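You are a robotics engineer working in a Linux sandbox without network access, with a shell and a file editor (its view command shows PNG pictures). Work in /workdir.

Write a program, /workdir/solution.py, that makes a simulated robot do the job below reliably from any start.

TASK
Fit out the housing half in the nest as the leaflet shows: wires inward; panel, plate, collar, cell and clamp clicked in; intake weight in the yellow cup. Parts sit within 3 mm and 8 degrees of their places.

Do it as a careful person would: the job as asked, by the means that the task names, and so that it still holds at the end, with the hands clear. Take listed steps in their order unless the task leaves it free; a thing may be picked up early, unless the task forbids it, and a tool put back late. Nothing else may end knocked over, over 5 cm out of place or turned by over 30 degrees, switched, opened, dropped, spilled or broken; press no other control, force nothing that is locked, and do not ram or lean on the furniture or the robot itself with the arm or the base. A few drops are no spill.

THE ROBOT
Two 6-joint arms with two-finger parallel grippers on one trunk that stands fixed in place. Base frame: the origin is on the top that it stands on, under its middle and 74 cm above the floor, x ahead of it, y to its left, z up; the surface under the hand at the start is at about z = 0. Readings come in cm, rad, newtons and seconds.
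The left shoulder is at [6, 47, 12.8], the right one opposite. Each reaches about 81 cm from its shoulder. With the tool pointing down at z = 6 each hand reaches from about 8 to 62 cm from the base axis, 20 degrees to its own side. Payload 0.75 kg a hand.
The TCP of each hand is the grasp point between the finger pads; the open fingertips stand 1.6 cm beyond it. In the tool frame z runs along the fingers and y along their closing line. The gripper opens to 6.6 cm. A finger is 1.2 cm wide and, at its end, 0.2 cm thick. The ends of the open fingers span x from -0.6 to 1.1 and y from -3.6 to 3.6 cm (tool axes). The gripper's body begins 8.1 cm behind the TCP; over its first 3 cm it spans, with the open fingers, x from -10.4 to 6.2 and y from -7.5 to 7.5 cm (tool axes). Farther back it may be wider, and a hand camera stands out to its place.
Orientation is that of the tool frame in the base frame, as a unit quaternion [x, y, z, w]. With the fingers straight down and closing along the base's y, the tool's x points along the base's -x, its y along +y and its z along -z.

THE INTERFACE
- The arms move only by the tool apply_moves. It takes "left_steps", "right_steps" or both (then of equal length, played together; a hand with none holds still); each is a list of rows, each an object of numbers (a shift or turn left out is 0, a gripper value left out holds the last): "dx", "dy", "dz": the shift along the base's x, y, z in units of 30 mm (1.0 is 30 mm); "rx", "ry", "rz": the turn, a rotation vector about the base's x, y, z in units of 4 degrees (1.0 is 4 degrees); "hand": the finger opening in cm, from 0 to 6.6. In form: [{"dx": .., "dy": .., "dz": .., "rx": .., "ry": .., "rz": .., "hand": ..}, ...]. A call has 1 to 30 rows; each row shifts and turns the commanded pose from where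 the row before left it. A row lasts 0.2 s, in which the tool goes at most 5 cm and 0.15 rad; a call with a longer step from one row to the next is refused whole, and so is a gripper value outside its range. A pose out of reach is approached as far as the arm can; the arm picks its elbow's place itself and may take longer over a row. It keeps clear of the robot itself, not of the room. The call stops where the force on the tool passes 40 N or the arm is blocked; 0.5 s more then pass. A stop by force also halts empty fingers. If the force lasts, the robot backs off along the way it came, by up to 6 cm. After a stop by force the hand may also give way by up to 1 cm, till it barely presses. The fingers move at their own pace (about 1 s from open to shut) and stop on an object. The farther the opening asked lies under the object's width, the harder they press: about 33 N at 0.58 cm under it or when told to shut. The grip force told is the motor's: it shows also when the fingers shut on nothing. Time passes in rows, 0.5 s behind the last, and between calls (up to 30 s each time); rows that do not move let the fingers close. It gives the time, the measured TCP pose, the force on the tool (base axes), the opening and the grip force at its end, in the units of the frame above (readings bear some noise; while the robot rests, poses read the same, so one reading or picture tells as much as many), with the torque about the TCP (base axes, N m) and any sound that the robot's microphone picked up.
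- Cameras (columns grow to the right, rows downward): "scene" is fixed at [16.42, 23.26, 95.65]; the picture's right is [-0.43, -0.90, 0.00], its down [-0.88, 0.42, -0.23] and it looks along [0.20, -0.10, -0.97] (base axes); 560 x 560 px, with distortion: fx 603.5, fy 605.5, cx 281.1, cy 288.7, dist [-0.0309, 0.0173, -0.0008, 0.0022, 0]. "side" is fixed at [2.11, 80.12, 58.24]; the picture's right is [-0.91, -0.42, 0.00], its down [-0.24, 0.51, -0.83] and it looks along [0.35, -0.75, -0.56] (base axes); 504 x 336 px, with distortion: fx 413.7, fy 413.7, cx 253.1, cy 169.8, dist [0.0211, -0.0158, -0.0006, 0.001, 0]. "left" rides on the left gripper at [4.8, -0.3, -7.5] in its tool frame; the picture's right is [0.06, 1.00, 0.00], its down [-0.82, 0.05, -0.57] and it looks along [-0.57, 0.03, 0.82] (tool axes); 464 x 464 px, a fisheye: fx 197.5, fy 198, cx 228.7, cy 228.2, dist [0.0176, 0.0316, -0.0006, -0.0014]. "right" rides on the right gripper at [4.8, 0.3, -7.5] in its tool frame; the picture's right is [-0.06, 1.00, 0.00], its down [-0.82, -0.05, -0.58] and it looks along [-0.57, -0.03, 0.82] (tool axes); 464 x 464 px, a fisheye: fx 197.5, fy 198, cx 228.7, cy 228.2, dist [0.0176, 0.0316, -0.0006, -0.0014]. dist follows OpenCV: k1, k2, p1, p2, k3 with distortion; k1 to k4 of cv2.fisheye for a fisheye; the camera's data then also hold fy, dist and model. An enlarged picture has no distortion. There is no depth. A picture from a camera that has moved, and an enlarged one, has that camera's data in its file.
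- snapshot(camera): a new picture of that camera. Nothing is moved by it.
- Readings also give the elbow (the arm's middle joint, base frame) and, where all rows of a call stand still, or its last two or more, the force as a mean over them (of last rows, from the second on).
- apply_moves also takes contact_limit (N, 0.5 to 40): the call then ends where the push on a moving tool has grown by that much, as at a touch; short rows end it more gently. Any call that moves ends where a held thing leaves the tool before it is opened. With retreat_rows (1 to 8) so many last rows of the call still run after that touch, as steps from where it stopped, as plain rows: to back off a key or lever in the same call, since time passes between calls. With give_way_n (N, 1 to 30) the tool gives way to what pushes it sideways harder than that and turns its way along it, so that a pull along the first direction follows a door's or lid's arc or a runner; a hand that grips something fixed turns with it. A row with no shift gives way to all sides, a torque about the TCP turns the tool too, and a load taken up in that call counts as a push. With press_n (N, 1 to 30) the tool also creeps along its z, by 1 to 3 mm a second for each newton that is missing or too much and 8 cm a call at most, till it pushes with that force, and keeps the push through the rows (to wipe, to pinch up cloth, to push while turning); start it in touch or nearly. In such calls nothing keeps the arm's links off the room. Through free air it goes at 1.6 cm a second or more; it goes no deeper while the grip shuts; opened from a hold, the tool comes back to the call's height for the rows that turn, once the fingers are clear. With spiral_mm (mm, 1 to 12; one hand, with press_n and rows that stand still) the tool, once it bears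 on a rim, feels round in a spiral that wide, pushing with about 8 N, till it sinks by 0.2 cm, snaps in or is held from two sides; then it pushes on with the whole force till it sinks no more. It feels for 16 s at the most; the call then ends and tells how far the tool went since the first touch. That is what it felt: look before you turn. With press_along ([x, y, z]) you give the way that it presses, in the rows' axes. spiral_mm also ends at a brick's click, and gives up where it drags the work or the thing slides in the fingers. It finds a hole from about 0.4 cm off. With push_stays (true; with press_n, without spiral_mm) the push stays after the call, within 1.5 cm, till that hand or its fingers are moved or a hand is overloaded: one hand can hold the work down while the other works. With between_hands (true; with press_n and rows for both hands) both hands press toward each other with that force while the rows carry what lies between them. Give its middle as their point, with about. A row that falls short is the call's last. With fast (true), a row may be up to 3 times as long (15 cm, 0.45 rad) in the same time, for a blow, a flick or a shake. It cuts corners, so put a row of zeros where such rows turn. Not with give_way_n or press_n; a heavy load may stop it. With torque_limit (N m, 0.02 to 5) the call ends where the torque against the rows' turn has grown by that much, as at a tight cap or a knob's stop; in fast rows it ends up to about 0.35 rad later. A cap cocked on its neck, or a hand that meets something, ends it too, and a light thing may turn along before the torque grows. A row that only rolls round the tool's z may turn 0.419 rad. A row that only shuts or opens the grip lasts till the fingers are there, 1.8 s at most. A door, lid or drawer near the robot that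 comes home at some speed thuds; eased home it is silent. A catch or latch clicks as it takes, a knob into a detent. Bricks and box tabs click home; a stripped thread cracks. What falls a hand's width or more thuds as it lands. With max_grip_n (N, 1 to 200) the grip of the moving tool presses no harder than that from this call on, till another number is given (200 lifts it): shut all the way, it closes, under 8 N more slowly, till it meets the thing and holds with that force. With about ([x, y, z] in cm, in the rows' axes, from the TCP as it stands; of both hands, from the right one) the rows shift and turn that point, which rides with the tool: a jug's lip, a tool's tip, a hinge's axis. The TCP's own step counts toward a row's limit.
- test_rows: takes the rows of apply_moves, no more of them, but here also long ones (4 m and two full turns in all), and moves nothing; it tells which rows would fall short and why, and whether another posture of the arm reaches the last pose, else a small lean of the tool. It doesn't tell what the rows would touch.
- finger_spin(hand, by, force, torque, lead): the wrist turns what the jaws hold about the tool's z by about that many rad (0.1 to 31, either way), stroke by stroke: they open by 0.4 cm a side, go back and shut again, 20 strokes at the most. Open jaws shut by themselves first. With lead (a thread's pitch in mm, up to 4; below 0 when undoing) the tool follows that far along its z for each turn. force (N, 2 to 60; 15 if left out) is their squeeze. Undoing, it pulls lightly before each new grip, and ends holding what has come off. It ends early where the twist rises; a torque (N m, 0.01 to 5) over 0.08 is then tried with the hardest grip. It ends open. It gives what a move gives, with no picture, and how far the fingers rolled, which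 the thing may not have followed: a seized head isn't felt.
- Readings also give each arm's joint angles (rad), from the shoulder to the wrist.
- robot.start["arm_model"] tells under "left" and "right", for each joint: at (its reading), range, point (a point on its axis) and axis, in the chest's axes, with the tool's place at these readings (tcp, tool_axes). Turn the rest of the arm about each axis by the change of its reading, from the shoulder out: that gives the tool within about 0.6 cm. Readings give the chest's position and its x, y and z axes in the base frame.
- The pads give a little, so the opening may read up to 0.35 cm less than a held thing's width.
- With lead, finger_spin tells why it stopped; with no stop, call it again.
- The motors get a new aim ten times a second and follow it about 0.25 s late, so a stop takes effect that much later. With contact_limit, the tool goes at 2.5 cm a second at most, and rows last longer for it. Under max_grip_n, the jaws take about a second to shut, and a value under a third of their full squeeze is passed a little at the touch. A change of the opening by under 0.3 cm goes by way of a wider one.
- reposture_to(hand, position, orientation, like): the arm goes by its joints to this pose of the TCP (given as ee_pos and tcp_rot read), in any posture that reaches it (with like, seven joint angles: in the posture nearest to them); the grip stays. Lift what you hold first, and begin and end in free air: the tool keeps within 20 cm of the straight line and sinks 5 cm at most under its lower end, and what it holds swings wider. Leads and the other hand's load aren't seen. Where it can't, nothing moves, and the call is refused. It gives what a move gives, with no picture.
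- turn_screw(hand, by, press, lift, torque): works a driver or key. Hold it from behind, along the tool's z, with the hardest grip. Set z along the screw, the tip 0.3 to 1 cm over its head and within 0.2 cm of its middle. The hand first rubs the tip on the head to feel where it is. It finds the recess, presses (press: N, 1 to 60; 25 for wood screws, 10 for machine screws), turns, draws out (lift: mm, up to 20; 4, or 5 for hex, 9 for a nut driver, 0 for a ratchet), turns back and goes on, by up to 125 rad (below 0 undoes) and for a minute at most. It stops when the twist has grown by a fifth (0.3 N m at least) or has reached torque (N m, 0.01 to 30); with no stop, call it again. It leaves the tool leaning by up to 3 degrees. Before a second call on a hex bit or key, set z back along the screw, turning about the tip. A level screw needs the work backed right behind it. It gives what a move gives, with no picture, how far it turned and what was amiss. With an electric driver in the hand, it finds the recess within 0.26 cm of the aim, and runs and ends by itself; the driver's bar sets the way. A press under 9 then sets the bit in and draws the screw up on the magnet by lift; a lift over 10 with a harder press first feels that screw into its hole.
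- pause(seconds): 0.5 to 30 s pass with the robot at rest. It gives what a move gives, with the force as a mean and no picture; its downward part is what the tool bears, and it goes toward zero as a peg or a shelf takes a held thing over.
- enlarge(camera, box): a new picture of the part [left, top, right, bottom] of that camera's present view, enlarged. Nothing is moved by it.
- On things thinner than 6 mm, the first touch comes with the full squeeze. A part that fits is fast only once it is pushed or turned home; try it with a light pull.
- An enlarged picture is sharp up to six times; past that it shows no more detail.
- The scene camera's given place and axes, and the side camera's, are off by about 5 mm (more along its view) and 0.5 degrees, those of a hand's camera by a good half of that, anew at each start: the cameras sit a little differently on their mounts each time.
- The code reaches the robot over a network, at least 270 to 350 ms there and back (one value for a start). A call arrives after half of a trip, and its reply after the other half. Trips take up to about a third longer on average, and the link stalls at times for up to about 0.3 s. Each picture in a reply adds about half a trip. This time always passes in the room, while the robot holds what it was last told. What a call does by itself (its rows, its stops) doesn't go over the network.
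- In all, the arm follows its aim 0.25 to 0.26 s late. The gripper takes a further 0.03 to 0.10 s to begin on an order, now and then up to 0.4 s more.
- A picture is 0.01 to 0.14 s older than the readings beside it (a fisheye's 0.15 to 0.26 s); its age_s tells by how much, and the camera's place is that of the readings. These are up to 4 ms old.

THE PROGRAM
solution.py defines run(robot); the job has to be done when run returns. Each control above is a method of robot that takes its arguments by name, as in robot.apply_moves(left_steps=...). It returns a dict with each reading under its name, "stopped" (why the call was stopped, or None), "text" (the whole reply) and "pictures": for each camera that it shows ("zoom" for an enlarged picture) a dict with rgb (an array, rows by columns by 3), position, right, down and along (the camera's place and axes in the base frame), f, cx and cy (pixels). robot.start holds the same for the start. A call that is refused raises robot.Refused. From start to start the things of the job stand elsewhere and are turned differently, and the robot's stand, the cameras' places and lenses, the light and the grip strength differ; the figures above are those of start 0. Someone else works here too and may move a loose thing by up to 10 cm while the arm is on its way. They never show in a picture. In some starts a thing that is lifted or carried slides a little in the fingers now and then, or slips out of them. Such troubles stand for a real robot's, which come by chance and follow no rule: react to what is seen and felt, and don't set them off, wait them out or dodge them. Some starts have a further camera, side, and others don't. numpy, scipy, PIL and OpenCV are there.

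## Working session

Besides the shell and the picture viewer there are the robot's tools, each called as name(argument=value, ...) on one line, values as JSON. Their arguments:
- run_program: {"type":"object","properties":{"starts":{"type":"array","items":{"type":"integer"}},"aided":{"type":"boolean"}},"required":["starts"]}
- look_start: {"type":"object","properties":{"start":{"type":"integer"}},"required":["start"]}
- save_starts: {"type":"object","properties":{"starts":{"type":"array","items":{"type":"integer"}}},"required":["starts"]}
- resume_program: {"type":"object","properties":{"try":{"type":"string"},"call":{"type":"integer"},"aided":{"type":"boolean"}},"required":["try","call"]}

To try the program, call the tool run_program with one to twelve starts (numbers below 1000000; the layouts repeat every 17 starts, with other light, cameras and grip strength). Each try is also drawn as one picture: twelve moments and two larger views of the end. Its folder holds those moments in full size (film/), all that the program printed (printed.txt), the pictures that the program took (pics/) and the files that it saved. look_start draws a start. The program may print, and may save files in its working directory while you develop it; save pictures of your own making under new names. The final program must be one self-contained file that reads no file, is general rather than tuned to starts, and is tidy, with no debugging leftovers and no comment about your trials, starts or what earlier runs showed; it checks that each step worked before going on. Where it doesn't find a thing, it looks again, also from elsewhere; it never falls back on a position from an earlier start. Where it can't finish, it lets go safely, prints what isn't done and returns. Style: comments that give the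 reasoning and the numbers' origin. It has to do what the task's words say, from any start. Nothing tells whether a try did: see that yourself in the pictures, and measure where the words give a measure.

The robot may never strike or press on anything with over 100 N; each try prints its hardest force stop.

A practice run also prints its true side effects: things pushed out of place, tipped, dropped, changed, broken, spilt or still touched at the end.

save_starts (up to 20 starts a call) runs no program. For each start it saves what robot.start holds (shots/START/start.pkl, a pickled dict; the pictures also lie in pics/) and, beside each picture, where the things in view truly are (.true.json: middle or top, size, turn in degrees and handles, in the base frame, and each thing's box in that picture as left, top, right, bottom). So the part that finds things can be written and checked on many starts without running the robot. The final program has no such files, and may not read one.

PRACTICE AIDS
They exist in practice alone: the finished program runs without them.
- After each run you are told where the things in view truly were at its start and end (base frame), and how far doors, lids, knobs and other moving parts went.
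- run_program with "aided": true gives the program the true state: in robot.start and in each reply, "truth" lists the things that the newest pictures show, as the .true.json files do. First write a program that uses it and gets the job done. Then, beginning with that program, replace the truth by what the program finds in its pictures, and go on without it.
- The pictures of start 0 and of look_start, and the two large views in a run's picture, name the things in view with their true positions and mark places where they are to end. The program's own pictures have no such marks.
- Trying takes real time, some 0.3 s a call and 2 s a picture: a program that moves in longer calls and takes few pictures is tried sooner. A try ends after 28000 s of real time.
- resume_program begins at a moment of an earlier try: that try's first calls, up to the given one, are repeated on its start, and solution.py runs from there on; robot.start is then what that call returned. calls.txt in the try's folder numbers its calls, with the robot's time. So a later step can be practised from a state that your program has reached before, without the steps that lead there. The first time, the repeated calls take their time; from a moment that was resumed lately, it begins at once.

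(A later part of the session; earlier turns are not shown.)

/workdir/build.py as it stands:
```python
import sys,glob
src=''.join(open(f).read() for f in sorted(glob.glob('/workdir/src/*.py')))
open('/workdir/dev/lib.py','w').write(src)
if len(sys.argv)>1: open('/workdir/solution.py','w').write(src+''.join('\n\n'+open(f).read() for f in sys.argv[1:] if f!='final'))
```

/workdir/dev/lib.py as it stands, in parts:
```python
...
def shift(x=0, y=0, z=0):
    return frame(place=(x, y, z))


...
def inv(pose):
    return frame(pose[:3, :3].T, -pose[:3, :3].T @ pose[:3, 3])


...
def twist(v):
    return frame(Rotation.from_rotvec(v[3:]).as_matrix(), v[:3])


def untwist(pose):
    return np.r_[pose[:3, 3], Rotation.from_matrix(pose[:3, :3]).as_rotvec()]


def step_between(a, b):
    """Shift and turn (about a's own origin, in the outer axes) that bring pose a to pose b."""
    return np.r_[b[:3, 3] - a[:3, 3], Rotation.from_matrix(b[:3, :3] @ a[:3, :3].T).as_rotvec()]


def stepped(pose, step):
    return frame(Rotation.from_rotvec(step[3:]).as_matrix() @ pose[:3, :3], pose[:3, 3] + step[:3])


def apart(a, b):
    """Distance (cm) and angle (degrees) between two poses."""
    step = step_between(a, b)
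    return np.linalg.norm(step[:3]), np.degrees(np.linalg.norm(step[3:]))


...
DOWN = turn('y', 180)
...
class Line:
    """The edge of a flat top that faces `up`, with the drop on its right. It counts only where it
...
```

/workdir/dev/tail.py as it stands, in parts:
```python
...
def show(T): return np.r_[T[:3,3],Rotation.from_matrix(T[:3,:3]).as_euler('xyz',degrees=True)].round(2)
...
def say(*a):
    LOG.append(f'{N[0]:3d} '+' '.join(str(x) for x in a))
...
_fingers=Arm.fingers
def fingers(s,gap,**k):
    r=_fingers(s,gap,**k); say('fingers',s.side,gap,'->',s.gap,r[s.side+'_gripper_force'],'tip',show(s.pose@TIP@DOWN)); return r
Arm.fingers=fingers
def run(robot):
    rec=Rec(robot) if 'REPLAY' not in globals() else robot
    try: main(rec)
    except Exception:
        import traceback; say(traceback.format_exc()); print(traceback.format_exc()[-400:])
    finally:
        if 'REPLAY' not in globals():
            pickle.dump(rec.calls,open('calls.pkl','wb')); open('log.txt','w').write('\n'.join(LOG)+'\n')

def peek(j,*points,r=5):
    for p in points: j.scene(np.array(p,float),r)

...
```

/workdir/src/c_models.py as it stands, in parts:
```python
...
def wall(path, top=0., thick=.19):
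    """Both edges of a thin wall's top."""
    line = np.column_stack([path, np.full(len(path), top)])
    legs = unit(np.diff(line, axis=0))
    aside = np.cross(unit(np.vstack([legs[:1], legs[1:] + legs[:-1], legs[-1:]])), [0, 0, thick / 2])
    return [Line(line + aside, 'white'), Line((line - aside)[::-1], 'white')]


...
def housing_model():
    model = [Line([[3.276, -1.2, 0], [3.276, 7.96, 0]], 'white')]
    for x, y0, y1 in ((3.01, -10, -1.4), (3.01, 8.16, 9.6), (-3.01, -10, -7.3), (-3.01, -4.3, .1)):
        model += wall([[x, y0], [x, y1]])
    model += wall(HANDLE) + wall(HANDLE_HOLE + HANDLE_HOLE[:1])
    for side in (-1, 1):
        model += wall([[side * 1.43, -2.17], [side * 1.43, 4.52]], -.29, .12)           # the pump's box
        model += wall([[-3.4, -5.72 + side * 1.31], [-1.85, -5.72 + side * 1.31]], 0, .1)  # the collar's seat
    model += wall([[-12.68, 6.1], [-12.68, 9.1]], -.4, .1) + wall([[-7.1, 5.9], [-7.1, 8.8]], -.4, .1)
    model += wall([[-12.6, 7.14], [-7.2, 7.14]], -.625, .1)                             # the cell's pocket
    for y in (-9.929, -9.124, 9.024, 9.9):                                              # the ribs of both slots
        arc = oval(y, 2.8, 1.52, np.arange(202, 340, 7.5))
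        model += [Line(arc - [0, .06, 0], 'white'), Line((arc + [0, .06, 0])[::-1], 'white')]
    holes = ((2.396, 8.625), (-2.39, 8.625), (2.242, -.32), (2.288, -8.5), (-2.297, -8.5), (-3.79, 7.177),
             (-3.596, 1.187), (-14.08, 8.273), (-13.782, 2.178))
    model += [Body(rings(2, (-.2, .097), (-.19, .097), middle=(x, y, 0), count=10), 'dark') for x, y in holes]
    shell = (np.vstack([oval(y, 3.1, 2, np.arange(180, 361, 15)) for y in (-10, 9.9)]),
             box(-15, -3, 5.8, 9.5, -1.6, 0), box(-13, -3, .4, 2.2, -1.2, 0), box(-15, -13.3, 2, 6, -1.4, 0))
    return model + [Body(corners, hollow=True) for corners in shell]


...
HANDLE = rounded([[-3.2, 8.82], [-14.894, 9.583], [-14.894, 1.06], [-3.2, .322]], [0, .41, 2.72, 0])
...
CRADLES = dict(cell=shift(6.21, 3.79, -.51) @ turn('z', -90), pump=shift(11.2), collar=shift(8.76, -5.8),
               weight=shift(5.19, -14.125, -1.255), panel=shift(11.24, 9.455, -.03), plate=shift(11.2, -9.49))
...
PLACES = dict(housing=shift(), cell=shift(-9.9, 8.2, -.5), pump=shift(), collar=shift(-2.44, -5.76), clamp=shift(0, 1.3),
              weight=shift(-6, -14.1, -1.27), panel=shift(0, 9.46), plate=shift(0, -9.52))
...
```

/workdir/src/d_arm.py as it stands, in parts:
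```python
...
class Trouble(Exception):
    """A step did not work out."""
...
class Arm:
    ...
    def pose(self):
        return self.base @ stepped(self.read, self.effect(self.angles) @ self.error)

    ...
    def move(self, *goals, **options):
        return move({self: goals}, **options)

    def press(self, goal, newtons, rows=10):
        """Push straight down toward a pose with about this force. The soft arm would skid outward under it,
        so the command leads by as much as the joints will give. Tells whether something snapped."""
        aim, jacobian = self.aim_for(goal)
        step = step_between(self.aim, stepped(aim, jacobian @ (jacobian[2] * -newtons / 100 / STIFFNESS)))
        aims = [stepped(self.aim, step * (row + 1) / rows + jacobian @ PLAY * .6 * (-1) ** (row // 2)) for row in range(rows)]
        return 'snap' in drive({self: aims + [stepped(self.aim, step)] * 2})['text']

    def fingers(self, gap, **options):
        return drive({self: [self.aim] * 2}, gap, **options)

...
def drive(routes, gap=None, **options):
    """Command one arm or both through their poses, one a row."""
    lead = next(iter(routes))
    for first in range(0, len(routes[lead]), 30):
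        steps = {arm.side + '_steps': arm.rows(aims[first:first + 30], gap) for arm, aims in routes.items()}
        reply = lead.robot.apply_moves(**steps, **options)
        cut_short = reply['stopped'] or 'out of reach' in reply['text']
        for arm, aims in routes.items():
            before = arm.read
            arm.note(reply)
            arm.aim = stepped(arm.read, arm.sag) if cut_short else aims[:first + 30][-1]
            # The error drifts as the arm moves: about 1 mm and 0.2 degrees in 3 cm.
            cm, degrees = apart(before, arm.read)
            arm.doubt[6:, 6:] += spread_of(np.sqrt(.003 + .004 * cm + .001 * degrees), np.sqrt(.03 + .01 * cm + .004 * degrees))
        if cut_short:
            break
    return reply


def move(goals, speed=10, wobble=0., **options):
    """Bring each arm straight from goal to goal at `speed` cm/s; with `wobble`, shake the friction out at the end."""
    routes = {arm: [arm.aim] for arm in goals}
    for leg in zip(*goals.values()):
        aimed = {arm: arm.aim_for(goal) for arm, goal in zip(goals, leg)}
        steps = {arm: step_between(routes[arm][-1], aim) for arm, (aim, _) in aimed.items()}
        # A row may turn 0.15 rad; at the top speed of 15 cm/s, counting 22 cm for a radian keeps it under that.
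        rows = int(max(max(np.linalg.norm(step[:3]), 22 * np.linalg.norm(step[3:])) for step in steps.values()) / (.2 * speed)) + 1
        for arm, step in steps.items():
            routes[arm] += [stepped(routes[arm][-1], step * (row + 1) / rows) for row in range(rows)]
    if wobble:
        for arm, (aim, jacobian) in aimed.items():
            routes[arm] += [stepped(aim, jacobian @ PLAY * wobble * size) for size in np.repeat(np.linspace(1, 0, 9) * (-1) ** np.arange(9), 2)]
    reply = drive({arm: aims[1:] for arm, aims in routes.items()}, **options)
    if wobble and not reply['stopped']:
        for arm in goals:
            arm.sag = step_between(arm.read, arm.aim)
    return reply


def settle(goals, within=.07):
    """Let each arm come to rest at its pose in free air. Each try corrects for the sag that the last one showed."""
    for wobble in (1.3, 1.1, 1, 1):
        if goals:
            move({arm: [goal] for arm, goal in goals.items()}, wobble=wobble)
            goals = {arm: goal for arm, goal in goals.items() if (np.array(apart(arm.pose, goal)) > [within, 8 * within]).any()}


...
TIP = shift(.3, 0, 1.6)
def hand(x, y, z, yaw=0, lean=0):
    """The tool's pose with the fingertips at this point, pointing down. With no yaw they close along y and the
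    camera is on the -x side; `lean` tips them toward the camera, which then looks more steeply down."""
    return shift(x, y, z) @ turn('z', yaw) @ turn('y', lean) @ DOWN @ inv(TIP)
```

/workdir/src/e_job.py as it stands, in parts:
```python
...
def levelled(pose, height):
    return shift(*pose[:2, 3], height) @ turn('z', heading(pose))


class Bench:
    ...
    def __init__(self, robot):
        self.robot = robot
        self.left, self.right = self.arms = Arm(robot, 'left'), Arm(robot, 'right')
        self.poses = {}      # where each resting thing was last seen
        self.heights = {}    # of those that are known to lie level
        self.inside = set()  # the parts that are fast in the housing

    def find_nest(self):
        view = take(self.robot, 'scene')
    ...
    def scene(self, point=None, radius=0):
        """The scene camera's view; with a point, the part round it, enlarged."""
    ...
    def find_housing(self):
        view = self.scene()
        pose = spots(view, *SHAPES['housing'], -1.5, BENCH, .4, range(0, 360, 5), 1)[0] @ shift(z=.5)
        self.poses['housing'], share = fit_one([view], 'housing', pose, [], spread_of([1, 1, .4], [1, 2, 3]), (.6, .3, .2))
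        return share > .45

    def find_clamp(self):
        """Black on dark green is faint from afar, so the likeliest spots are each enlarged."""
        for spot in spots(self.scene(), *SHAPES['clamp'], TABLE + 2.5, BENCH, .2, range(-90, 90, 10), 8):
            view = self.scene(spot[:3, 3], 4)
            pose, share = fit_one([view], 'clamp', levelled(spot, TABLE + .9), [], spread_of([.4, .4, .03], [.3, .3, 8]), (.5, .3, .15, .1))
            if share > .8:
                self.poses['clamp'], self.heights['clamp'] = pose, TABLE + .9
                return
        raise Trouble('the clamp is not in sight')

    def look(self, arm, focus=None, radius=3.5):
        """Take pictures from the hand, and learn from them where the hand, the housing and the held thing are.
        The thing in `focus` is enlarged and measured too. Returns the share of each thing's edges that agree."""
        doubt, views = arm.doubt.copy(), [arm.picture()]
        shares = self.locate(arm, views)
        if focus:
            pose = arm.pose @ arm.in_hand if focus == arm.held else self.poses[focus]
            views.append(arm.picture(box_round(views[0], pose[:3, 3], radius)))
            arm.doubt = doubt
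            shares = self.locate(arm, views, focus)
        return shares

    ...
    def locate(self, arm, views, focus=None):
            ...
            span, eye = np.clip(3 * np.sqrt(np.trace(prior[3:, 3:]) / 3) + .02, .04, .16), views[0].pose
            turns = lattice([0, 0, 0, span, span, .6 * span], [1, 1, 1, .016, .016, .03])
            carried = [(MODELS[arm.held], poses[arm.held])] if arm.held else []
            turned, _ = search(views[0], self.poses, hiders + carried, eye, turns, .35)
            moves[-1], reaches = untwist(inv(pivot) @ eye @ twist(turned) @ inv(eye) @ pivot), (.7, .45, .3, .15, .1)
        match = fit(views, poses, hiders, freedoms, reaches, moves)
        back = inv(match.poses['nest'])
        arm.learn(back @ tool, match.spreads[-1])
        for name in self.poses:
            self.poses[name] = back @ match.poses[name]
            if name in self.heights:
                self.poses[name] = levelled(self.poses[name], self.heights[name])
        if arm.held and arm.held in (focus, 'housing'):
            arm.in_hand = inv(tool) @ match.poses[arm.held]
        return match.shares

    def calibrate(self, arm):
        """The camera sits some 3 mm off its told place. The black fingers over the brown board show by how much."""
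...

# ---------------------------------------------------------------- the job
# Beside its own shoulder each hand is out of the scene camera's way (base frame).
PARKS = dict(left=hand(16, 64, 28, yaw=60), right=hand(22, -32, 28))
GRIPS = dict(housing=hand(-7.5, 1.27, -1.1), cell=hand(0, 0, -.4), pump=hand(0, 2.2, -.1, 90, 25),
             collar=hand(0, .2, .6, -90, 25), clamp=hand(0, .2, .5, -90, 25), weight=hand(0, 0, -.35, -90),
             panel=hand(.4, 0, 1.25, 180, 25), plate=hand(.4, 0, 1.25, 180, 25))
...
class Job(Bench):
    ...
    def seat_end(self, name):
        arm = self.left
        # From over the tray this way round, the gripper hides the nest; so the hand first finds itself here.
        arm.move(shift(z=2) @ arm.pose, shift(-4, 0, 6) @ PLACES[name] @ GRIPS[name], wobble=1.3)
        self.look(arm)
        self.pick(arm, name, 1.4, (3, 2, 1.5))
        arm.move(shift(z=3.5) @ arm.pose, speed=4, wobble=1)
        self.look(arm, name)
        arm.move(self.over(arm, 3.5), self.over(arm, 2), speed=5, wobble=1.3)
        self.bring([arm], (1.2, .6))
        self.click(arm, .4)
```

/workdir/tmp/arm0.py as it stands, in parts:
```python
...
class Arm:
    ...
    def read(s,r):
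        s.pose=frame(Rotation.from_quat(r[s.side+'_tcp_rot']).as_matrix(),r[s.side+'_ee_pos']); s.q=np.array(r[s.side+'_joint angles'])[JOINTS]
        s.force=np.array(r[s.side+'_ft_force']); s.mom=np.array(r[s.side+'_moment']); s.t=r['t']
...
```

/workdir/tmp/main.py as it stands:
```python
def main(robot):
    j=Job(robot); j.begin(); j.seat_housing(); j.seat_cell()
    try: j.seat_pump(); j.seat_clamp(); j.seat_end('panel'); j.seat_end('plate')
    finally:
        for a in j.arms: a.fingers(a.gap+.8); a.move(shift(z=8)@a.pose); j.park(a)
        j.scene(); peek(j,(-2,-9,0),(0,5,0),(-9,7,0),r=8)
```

```bash
cd /workdir
python3 - <<'E'
s=open('src/e_job.py').read()
s=s.replace("""        for name in self.poses:
            self.poses[name] = back""","""        for name in set(self.poses) - {'nest'}:
            self.poses[name] = back""")
s=s.replace("hand(16, 64, 28, yaw=60)","hand(16, 64, 28, yaw=-40)")
s=s.replace("""        # From over the tray this way round, the gripper hides the nest; so the hand first finds itself here.
        arm.move(shift(z=2) @ arm.pose, shift(-4, 0, 6) @ PLACES[name] @ GRIPS[name], wobble=1.3)
        self.look(arm)
""","""        arm.move(shift(z=2) @ arm.pose)
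""")
open('src/e_job.py','w').write(s)
s=open('src/c_models.py').read()
s=s.replace("""    model += wall(HANDLE) +""","""    for x in (-2.92, 2.92):                                                             # the rim's four ends
        model += [Line([[x + .17, 10.28, 0], [x - .17, 10.28, 0]], 'white'), Line([[x - .17, -10, 0], [x + .17, -10, 0]], 'white')]
    model += wall(HANDLE) +""")
open('src/c_models.py','w').write(s)
s=open('src/d_arm.py').read()
s=s.replace("""        return 'snap' in drive({self: aims + [stepped(self.aim, step)] * 2})['text']""",
"""        ease = [stepped(self.aim, step), stepped(self.aim, step), stepped(aim, step_between(aim, stepped(self.aim, step)) / 2), aim]
        return 'snap' in drive({self: aims + ease})['text']""")
open('src/d_arm.py','w').write(s)
E
python3 build.py dev/tail.py tmp/main.py && python3 -c "import solution"
```

```text
(no output)
```

run_program(starts=[0], aided=true)

```text
start 0: the program ran to its end; ended at 241 s after 75 calls; force stops 0; side effects: none; picture: runs/019_start0/film.png
truly, at the start (base frame, cm): bare housing half middle [39.3, 32.5, 0.8], turned -82.0 degrees; leaded pump middle [46.7, 9.7, 3.0], turned -90.0 degrees; piped intake weight middle [40.7, -3.6, 1.7], turned 90.0 degrees; leaded switch panel middle [46.7, 19.4, 3.0], turned -90.0 degrees; leaded lamp plate middle [46.7, 0.5, 3.0], turned -90.0 degrees; leaded battery cell middle [41.7, 13.8, 2.5], turned -180.0 degrees; piped bottle collar middle [44.3, 4.2, 3.0], turned -90.0 degrees; pump clamp middle [19.4, 30.8, 1.3], turned -78.0 degrees; crank case middle [35.5, -13.5, 3.6], turned -90.0 degrees; diaphragm holder middle [27.0, -16.5, 0.7], turned -90.0 degrees; short intake tube middle [41.2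, 1.4, 2.0]; large motor middle [44.0, -13.5, 3.2], turned -90.0 degrees; red cell wire middle [43.4, 12.2, 1.7]; black cell wire middle [43.6, 11.7, 1.7]; wobble plate middle [37.0, -21.5, 0.9], turned -90.0 degrees; short feed tube middle [46.9, 5.0, 3.3]
truly, at the end (base frame, cm): bare housing half middle [37.0, 32.4, 0.8], turned -77.0 degrees; leaded pump middle [46.7, 9.7, 3.0], turned -90.0 degrees; piped intake weight middle [40.7, -3.6, 1.7], turned 90.0 degrees; leaded switch panel middle [46.7, 19.4, 3.0], turned -90.0 degrees; leaded lamp plate middle [46.7, 0.5, 3.0], turned -90.0 degrees; leaded battery cell middle [25.3, 18.5, 1.7], turned -84.0 degrees; piped bottle collar middle [44.3, 4.2, 3.0], turned -90.0 degrees; pump clamp middle [19.4, 30.8, 1.3], turned -78.0 degrees; red cell wire middle [37.1, 18.5, 1.9]; black cell wire middle [37.5, 17.5, 2.1]; short intake tube middle [41.2, 1.4, 2.0]; black motor wire middle [48.7, 16.5, 2.2]; red motor wire middle [49.8, 16.5, 2.0]; short feed tube middle [46.9, 5.0, 3.3]; black lamp wire middle [51.1, 11.0, 1.9]; red lamp wire middle [51.7, 10.9, 1.7]
st recent call last):
  File "solution.py", line 985, in run
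    try: main(rec)
         ~~~~^^^^^
  File "solution.py", line 1006, in main
    j=Job(robot); j.begin(); j.seat_housing(); j.seat_cell()
                                               ~~~~~~~~~~~^^
  File "solution.py", line 888, in seat_cell
    raise Trouble('the cell did not click in')
<run_path>.Trouble: the cell did not click in
```

```bash
cd /workdir; ./L 0 | head -24
```

```text
 3 fit 0 v1 nest 0.85/308 [-0.14 -0.46 -0.35 0.32 0.13 0.07]
 3 fit 1 v1 nest 0.42/155 [0.2 0.47 -0.31 -0.33 0.14 0.18]
 4 fit 2 v1 housing 0.63/187 [9.61 23.29 -0.75 -0.16 -0.92 7.54]
 7 fingers right 6.6 -> 6.6 0.1 tip [-9.19 -9.36 5.89 -0.46 0.11 -0.07]
 9 fit 3 v1 finger 1.00/65 [-0.06 0.39 0.75 0 0 -0.03]
 10 fit 4 v1 housing 0.27/15 [9.59 23.26 -0.81 -0.12 -1.69 7.84] | nest 0.93/297 [0.37 -0.91 -0.18 -0.78 -1.16 0.47]
 15 fingers left 6.6 -> 6.59 0.1 tip [-8.97 -2.48 6.15 0.34 -0.11 -0.3]
 17 fit 5 v1 finger 1.00/63 [0.09 0.33 0.28 0 0 -0.01]
 18 fit 6 v1 housing 0.51/39 [9.57 23.26 -0.86 -0.08 -1.89 7.8] | nest 0.89/268 [0.02 -1.79 0.33 -2.01 -1.52 -1.19]
 22 fit 7 v1 housing 0.76/232 [9.58 23.37 -0.86 -0.34 -2.01 7.59] | nest 0.89/64 [-0.32 -0.02 -0.24 0.34 0.23 -0.08]
 25 settle 3 [-0.05 0 0.1]
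 26 fit 8 v1 housing 0.90/346 [9.6 23.36 -0.88 -0.14 -2.1 7.56] | nest 0.78/46 [-0.01 -0.05 0 -0.05 0.14 -0.05]
 30 settle 4 [-0.01 -0.09 0.07]
 32 fingers left 0 -> 1.41 32.7 tip [2.03 23.68 -2.29 0.02 -2.16 7.36]
 34 TEXT stopped in row 2 (left hand): the held thing left the tool; the commanded pose is now the measured one stopped in row 2 (left hand): the held thing left the tool; the commanded pose is now the measured one
 35 fit 9 v1 housing 0.15/44 [9.48 23.53 5.46 0.62 -1.96 8.13] | nest 0.89/56 [0.02 -0.01 -0.03 0.02 -0.06 0.01]
 39 settle 4 [0.03 -0.08 0]
 40 fit 10 v1 housing 0.05/14 [-0.07 -0.19 2.15 -0.5 -1.69 0.44] | nest 0.98/111 [0.08 0.09 0.25 0.19 -0.11 0.04]
 41 settle 1 [0.04 -0.01 0.07]
 43 fingers left 2.0 -> 2.01 0.2 tip [-7.55 1.31 -1.02 -0.27 2.06 -0.96]
 45 fit 11 v1 housing 0.01/4 [-0.07 0.01 0 -0.01 -0.02 0.53] | nest 0.90/142 [0.01 -0.06 -0.04 -0.1 0.01 0.04]
 48 fit 12 v1 housing 0.02/4 [-0.07 0.04 0 0 -0.01 0.58] | nest 0.69/136 [0.22 0.28 -0.09 -0.1 0.51 0.03]
 49 fit 13 v2 cell 0.98/259 [6.24 3.78 -0.52 0.01 0.08 -90.05] | housing 0.04/10 [-0.07 0.11 0 0.02 0.01 0.47] | nest 0.78/248 [0.04 -0.01 0 0.01 0.06 0.02]
 51 settle 2 [0.12 -0.01 -0.01]
```

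```bash
cd /workdir; python3 - <<'E'
s=open('src/d_arm.py').read()
s=s.replace("""        cut_short = reply['stopped'] or 'out of reach' in reply['text']
""","""        cut_short = reply['stopped'] or 'out of reach' in reply['text'] and 'a pose is out of reach'
""").replace("""        if cut_short:
            break
""","""        if cut_short:
            raise Trouble(cut_short)
""").replace("    if wobble and not reply['stopped']:","    if wobble:").replace("""    reply = drive({arm: aims[1:] for arm, aims in routes.items()}, **options)""","""    drive({arm: aims[1:] for arm, aims in routes.items()}, **options)""").replace("""            arm.sag = step_between(arm.read, arm.aim)
    return reply
""","""            arm.sag = step_between(arm.read, arm.aim)
""").replace("        return move({self: goals}, **options)","        move({self: goals}, **options)").replace("        return drive({self: [self.aim] * 2}, gap, **options)","        drive({self: [self.aim] * 2}, gap, **options)")
open('src/d_arm.py','w').write(s)
s=open('src/e_job.py').read()
a,b=s.split("\n\n# ---------------------------------------------------------------- the job")
open('src/e_look.py','w').write(a)
import os; os.remove('src/e_job.py')
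s=open('dev/tail.py').read()
s=s.replace("r=_fingers(s,gap,**k); say('fingers',s.side,gap,'->',s.gap,r[s.side+'_gripper_force'],'tip',show(s.pose@TIP@DOWN)); return r","_fingers(s,gap,**k); say('fingers',s.side,round(gap,2),'->',s.gap,'tip',show(s.pose@TIP@DOWN))")
s=s.replace("def run(robot):","_run=run\n_print=print\ndef print(*a): say('PRINT',*a); 'REPLAY' in globals() or _print(*a)\ndef run(robot):").replace("print(traceback.format_exc()[-400:])","_print(traceback.format_exc()[-300:])")
s+='''
JOBS=[]
_init=Job.__init__
def init(s,r): _init(s,r); JOBS.append(s)
Job.__init__=init
'''
open('dev/tail.py','w').write(s)
E
cat > src/f_job.py <<'E'


# ---------------------------------------------------------------- the job
# Beside its own shoulder each hand is out of the scene camera's way (base frame).
PARKS = dict(left=hand(16, 64, 28, yaw=-40), right=hand(22, -32, 28))
GRIPS = dict(housing=hand(-7.5, 1.27, -1.1), cell=hand(0, -.3, .2, 90), pump=hand(0, 2.2, -.1, 90, 25),
             collar=hand(0, .2, .6, -90, 25), clamp=hand(0, .2, .5, -90, 25), weight=hand(0, 2.3, -.3, -90),
             panel=hand(.4, 0, 1.25, 180, 25), plate=hand(.4, 0, 1.25, 180, 25))
WIDTHS = dict(housing=1.5, cell=5.04, pump=2.42, collar=1.7, clamp=3.6, weight=.6, panel=.57, plate=.47)


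def grips(arm, name):
    """The pads give, so the opening may read up to 0.35 cm under the thing's width."""
    return max(WIDTHS[name] - .45, .15) < arm.gap < WIDTHS[name] + .35


class Job(Bench):
    def park(self, arm):
        if apart(arm.read, PARKS[arm.side])[0] > 5:
            if arm.pose[2, 3] < 9:
                arm.move(shift(z=9 - arm.pose[2, 3]) @ arm.pose, speed=6)
            arm.move(arm.base @ PARKS[arm.side], speed=15)

    def begin(self):
        self.park(self.right)
        self.park(self.left)
        self.find_nest()
        self.find_housing()
        for arm, y in ((self.right, -9), (self.left, -3)):
            arm.move(hand(-9, 2 * y + 15 * (arm is self.left), 20), hand(-9, y, 6.5), speed=15, wobble=1.3)
            self.calibrate(arm)
            self.look(arm)
            if arm is self.right:
                self.park(arm)
        self.left.move(shift(z=5) @ self.left.pose)

    def see(self, arm, name):
        if self.look(arm, name)[name] < .45:
            if name != arm.held:
                self.forget(name)
            raise Trouble(f'the {name} is not where it should be')

    def forget(self, name):
        self.heights.pop(name, None)
        self.last[name] = self.poses.pop(name)

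    def pick(self, arm, name, heights=(3, 1.5), opening=1.4):
        def over(height):
            return shift(z=height) @ self.poses[name] @ GRIPS[name]

        arm.move(over(heights[0] + 3), over(heights[0]), wobble=1.3, gap=WIDTHS[name] + opening)
        for height in heights[1:]:
            self.see(arm, name)
            settle({arm: over(height)}, .12)
        self.see(arm, name)
        if apart(arm.pose, over(heights[-1]))[0] > .2:
            settle({arm: over(heights[-1])}, .12)
        arm.move(over(0), speed=3, wobble=1)
        arm.fingers(0)
        # The pads centre the thing and square it up; along them it stays where it was.
        offset = untwist(inv(arm.pose @ TIP) @ over(0) @ TIP) * [1, 0, 1, 0, 1, 0]
        self.forget(name)
        arm.held, arm.in_hand = name, TIP @ twist(offset) @ inv(GRIPS[name] @ TIP)
        if not grips(arm, name):
            raise Trouble(f'the fingers missed the {name}')

    def let_go(self, arm, wider=.8):
        self.last[arm.held], arm.held = arm.pose @ arm.in_hand, None
        arm.fingers(arm.gap + wider)

    def place(self, name):
        return PLACES[name] if name in ('housing', 'weight') else self.poses['housing'] @ PLACES[name]

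    def over(self, arm, height):
        """The tool's pose that has the held thing so high over its place."""
        return shift(z=height) @ self.place(arm.held) @ inv(arm.in_hand)

    def carry(self, arms, clear, end):
        """Lift what the arms hold to the height `clear` over its place, bring it there and lower it to `end`."""
        move({arm: [shift(z=max(self.over(arm, clear)[2, 3] - arm.pose[2, 3], 0)) @ arm.pose] for arm in arms}, speed=5)
        move({arm: [self.over(arm, clear), self.over(arm, end)] for arm in arms}, speed=6, wobble=1.3)

    def bring(self, arms, heights, within=.07):
        for height in heights:
            for arm in arms:
                self.see(arm, arm.held)
            settle({arm: self.over(arm, height) for arm in arms}, within)

    def fasten(self, name):
        self.poses[name] = self.place(name)
        self.inside.add(name)

    def click(self, arm):
        name = arm.held
        if not any(arm.press(self.over(arm, 0), newtons) for newtons in (8, 13)):
            raise Trouble(f'the {name} did not click in')
        self.let_go(arm)
        self.fasten(name)
        arm.move(shift(z=5) @ arm.pose, speed=5)

    def fetch(self, arm, name, *how):
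        if arm.held != name:
            if name not in self.poses:
                self.park(arm)
                self.find(name)
            self.pick(arm, name, *how)

    def seat_housing(self):
        arm = self.left
        self.fetch(arm, 'housing', (8, 2.5), 2.5)
        self.carry([arm], 6, 3)
        self.bring([arm], (2.2, 1.5), .12)
        arm.move(self.over(arm, 0), speed=3, wobble=1)
        self.let_go(arm, 2)
        self.poses['housing'], self.heights['housing'] = levelled(self.last['housing'], 0), 0
        arm.move(shift(z=6) @ arm.pose, speed=6, wobble=1.3)
        self.see(arm, 'housing')

    def seat(self, name, clear, heights, *how):
        arm = self.left
        self.fetch(arm, name, *how)
        self.carry([arm], clear, heights[0])
        self.bring([arm], heights[1:-1])
        arm.move(self.over(arm, heights[-1]), speed=2, wobble=1)
        self.click(arm)

    def seat_cell(self):
        self.seat('cell', 4, (2.5, 1.8, 1.2, .7))

    def seat_pump(self):
        left, right = self.arms
        self.fetch(left, 'pump')
        if not right.held:
            right.move(shift(0, -12, 14) @ self.poses['collar'] @ GRIPS['collar'], speed=15)
        self.fetch(right, 'collar')
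        if 'weight' in self.poses:
            self.forget('weight')
        self.carry(self.arms, 5, 2.8)
        self.bring(self.arms, (2, 1.2))
        move({arm: [self.over(arm, .4)] for arm in self.arms}, speed=2, wobble=1)
        self.click(right)
        right.move(shift(0, -10, 8) @ right.pose)
        self.park(right)
        self.bring([left], (.4,))
        self.let_go(left)
        self.fasten('pump')
        left.move(shift(z=4) @ left.pose, speed=4, wobble=1)
        self.look(left, 'pump')

    def seat_clamp(self):
        self.seat('clamp', 6, (3.2, 2.4, 1.4, .7), (6, 2.5))

    def seat_panel(self):
        self.seat('panel', 3.5, (2, 1.2, .6, .4))

    def seat_plate(self):
        self.seat('plate', 3.5, (2, 1.2, .6, .4))

    def recover(self):
        for arm in self.arms:
            if arm.held:
                arm.fingers(0)
                if not grips(arm, arm.held):
                    self.let_go(arm, WIDTHS[arm.held] + .8)
            if not arm.held and arm.pose[2, 3] < 9:
                arm.move(shift(z=5) @ arm.pose, speed=5)


def run(robot):
    job = Job(robot)
    for step in (job.begin, job.seat_housing, job.seat_cell, job.seat_pump, job.seat_clamp, job.seat_panel, job.seat_plate):
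        for attempt in range(4):
            try:
                if attempt:
                    job.recover()
                step()
                break
            except Trouble as trouble:
                print(step.__name__, trouble)
        else:
            return
E
python3 - <<'E'
s=open('/workdir/src/e_look.py').read()
s=s.replace("""        self.inside = set()  # the parts that are fast in the housing
""","""        self.inside = set()  # the parts that are fast in the housing
        self.last = {}       # where things were before they went out of sight
""")
s=s.replace("""        return share > .45
""","""        if share < .45:
            del self.poses['housing']
            raise Trouble('the housing is not in sight')
""")
s=s.replace("    def look(self, arm, focus=None, radius=3.5):","""    def find(self, name):
        if name == 'housing':
            return self.find_housing()
        if name == 'clamp':
            return self.find_clamp()
        self.scene()
        self.scene(self.last[name][:3, 3], 8)
        self.poses[name] = CRADLES[name]

    def look(self, arm, focus=None):""")
s=s.replace("        if focus:\n            pose =","        if focus and focus != 'housing':\n            pose =").replace("pose[:3, 3], radius)))","pose[:3, 3], 4)))")
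s=s.replace("if share > .8:\n                self.poses['clamp']","if share > .7:\n                self.poses['clamp']")
open('/workdir/src/e_look.py','w').write(s)
E
cat > tmp/main.py <<'E'
def main(robot):
    try: _run(robot)
    finally:
        j=JOBS[-1]
        for a in j.arms:
            if a.held: a.fingers(a.gap+.8)
        for a in j.arms[::-1]: j.park(a)
        j.scene(); peek(j,(-2,-9,0),(0,5,0),(-9,7,0),r=8)
E
python3 build.py dev/tail.py tmp/main.py && python3 -c "import solution"
```

```text
(no output)
```

run_program(starts=[0], aided=true)

```text
start 0: the program ran to its end; ended at 282 s after 95 calls; force stops 0; side effects: none; picture: runs/020_start0/film.png
truly, at the start (base frame, cm): bare housing half middle [39.3, 32.5, 0.8], turned -82.0 degrees; leaded pump middle [46.7, 9.7, 3.0], turned -90.0 degrees; piped intake weight middle [40.7, -3.6, 1.7], turned 90.0 degrees; leaded switch panel middle [46.7, 19.4, 3.0], turned -90.0 degrees; leaded lamp plate middle [46.7, 0.5, 3.0], turned -90.0 degrees; leaded battery cell middle [41.7, 13.8, 2.5], turned -180.0 degrees; piped bottle collar middle [44.3, 4.2, 3.0], turned -90.0 degrees; pump clamp middle [19.4, 30.8, 1.3], turned -78.0 degrees; crank case middle [35.5, -13.5, 3.6], turned -90.0 degrees; diaphragm holder middle [27.0, -16.5, 0.7], turned -90.0 degrees; short intake tube middle [41.2, 1.4, 2.0]; large motor middle [44.0, -13.5, 3.2], turned -90.0 degrees; red cell wire middle [43.4, 12.2, 1.7]; black cell wire middle [43.6, 11.7, 1.7]; wobble plate middle [37.0, -21.5, 0.9], turned -90.0 degrees; short feed tube middle [46.9, 5.0, 3.3]
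truly, at the end (base frame, cm): bare housing half middle [29.5, 10.4, 2.3], turned -90.0 degrees; leaded pump middle [46.6, 9.8, 3.0], turned -90.0 degrees; piped intake weight middle [40.7, -3.6, 1.7], turned 90.0 degrees; leaded switch panel middle [46.7, 19.4, 3.0], turned -90.0 degrees; leaded lamp plate middle [46.7, 0.5, 3.0], turned -90.0 degrees; leaded battery cell middle [25.5, 18.6, 3.1], turned -89.0 degrees; piped bottle collar middle [44.3, 4.2, 3.0], turned -90.0 degrees; pump clamp middle [19.4, 30.8, 1.3], turned -78.0 degrees; diaphragm holder middle [27.0, -16.5, 0.7], turned -90.0 degrees; wobble plate middle [37.0, -21.5, 0.9], turned -90.0 degrees; crank case middle [35.5, -13.5, 3.6], turned -90.0 degrees; valve plate middle [44.5, -43.5, 0.6], turned -90.0 degrees; brass cam middle [45.0, -21.5, 0.6], turned -90.0 degrees; large motor middle [44.0, -13.5, 3.2], turned -90.0 degrees
seat_pump the collar is not where it should be
 _run(robot)
         ~~~~^^^^^^^
  File "solution.py", line 988, in run
    step()
    ~~~~^^
  File "solution.py", line 946, in seat_pump
    right.move(shift(0, -12, 14) @ self.poses['collar'] @ GRIPS['collar'], speed=15)
                                   ~~~~~~~~~~^^^^^^^^^^
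KeyError: 'collar'
```

```bash
cd /workdir; ./L 20 | grep -v "^ *[0-9]* fit .* v1 housing.*XX" | head -44 | cut -c1-200
```

```text
 22 fit 7 v1 housing 0.74/227 [9.58 23.37 -0.87 -0.47 -1.98 7.58] | nest 0.89/64 [-0.3 -0.01 -0.25 0.4 0.26 -0.02]
 25 settle 3 [-0.12 -0.01 -0.01]
 26 fit 8 v1 housing 0.87/336 [9.61 23.35 -0.88 -0.25 -2.08 7.51] | nest 0.78/46 [-0.03 -0.01 -0.02 -0.05 0.13 -0.04]
 28 fingers left 0 -> 1.43 tip [2.15 23.57 -2.27 -0.5 -2.24 7.46]
 32 fit 9 v1 housing 0.94/305 [0.13 0.53 2.26 1.6 -0.12 2.59] | nest 1.00/75 [0.09 0.09 0.21 -0.01 -0.15 0.02]
 34 settle 2 [0.03 0.04 -0.07]
 35 fit 10 v1 housing 0.94/305 [0.04 0.04 2.11 -0.37 0.15 0.13] | nest 0.98/93 [0.02 -0.01 0.01 0.13 -0.05 0.07]
 38 settle 3 [0.1 0 -0.01]
 40 fingers left 3.41 -> 3.43 tip [-7.44 1.35 -0.87 -0.29 -0.17 -2.59]
 42 fit 11 v1 housing 0.87/287 [0.02 0.15 0.02 -0.04 0.13 0.32] | nest 0.94/152 [0 -0.03 -0.06 -0.09 -0.03 0]
 44 fit 12 v1 housing 0.89/238 [-0.02 0.1 0.02 0.02 0.01 0.31] | nest 0.86/149 [0.04 0.07 -0.09 -0.22 0.37 -0.01]
 45 fit 13 v2 cell 1.00/220 [6.21 3.8 -0.53 0 -0.01 -90.07] | housing 0.92/336 [-0.04 0.06 0.01 0.08 -0.03 0.33] | nest 0.85/248 [0.03 0.04 0 -0.1 0.12 -0.04]
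 48 settle 3 [0 0.04 0.02]
 49 fit 14 v1 housing 0.88/240 [-0.03 0.09 0.02 0.11 -0.01 0.32] | nest 0.82/120 [-0.04 -0.06 -0.03 0.02 0.03 0.01]
 50 fit 15 v2 cell 1.00/228 [6.21 3.79 -0.51 0 0 -90.08] | housing 0.93/344 [-0.04 0.06 0.01 0.1 -0.02 0.33] | nest 0.83/220 [0.02 0.03 0.01 -0.02 0.06 -0.03]
 52 fingers left 0 -> 4.9 tip [5.92 3.91 -0.41 0.03 -0.03 0.15]
 56 fit 16 v1 housing 0.87/295 [-0.03 0.09 -0.01 0 -0.02 0.23] | cell 1.00/47 [-10.04 8.58 2.28 0.64 -0.19 -0.84] | nest 0.76/71 [0.17 -0.26 0.18 0.66 -0.18 -0.02]
 57 fit 17 v2 housing 0.92/539 [-0.03 0.1 0 -0.15 -0.07 0.31] | cell 1.00/184 [-10.02 8.6 2.28 0.89 -0.04 -1.2] | nest 0.75/70 [-0.03 0.03 -0.02 -0.31 -0.2 -0.05]
 61 settle 4 [-0.03 0.07 0.07]
 62 fit 18 v1 housing 0.90/300 [-0.02 0.13 -0.01 0.02 0.02 0.13] | cell 1.00/47 [-10.06 8.4 1.4 -0.14 0.11 0.2] | nest 0.75/70 [0 -0.07 -0.03 0.08 -0.02 0.14]
 63 fit 19 v2 housing 0.94/516 [-0.01 0.13 -0.01 -0.13 -0.06 0.21] | cell 1.00/183 [-10.06 8.39 1.41 0.01 0.01 0.16] | nest 0.87/122 [0 0.03 0.01 -0.16 -0.05 -0.09]
 67 settle 4 [0.04 0.01 0.07]
 69 press 8 False off [0.09 0.1 -0.02] F [2.9 -3.1 -1.2]
 70 TEXT None heard: snap
 70 press 13 True off [0.07 0.05 -0.21] F [5.9 -8.7 -2.5]
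 71 fingers left 5.7 -> 5.74 tip [-9.58 7.98 -0.41 -0.44 -0.38 92.3]
 75 fit 20 v1 housing 0.42/96 [-0.1 0.2 0.01 0.09 0.14 -0.88] | nest 0.62/45 [0.08 -0.01 -0.12 0.42 1.3 0.2]
 76 fit 21 v2 pump 0.64/145 [11.21 0.02 0.01 -0.01 -0.01 0.5] | housing 0.43/97 [-0.1 0.18 0.01 0.13 0.15 -0.98] | nest 0.62/44 [-0.01 0.03 -0.01 -0.17 -0.04 0.04]
 77 settle 1 [0.02 -0.05 0.01]
 78 fit 22 v1 housing 0.40/85 [-0.16 0.21 0 0.11 0.12 -0.95] | nest 0.75/38 [0.01 -0.02 0.01 0.19 0.12 -0.03]
 79 fit 23 v2 pump 0.65/152 [11.21 0.03 0.01 -0.02 -0.01 0.54] | housing 0.42/89 [-0.17 0.23 0 0.1 0.11 -0.86] | nest 0.75/38 [-0.02 0 -0.01 0.03 0.01 0.01]
 81 fingers left 0 -> 2.29 tip [11.16 2.32 -0.23 -0.08 24.95 90.62]
 84 fit 24 v1 housing 0.39/73 [-0.2 0.12 0 0.02 0 0.6] | nest 0.39/40 [0.13 0.42 0.05 -0.6 -0.12 1.83]
 85 fit 25 v2 collar 0.33/60 [8.6 -5.82 0 0.01 -0.01 -0.9] | housing 0.42/78 [-0.32 0.04 0 -0.02 0.03 1.32] | nest 0.42/52 [0.12 0.01 0.13 -0.11 -0.07 -0.5]
 85 PRINT seat_pump the collar is not where it should be
 86 fingers left 0 -> 2.29 tip [11.15 2.3 -0.17 0.01 25.03 90.64]
 88 fingers left 3.09 -> 3.09 tip [11.13 2.28 -0.16 -0.03 25.19 90.46]
 95 Traceback (most recent call last):
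 File "solution.py", line 1040, in run
 try: main(rec)
 ~~~~^^^^^
 File "solution.py", line 1066, in main
 try: _run(robot)
 ~~~~^^^^^^^
```

```bash
cd /workdir; ./R . 19.1 21.0 24 25.1 c95 c94 >/dev/null 2>&1 && echo drawn
```

```text
drawn
```

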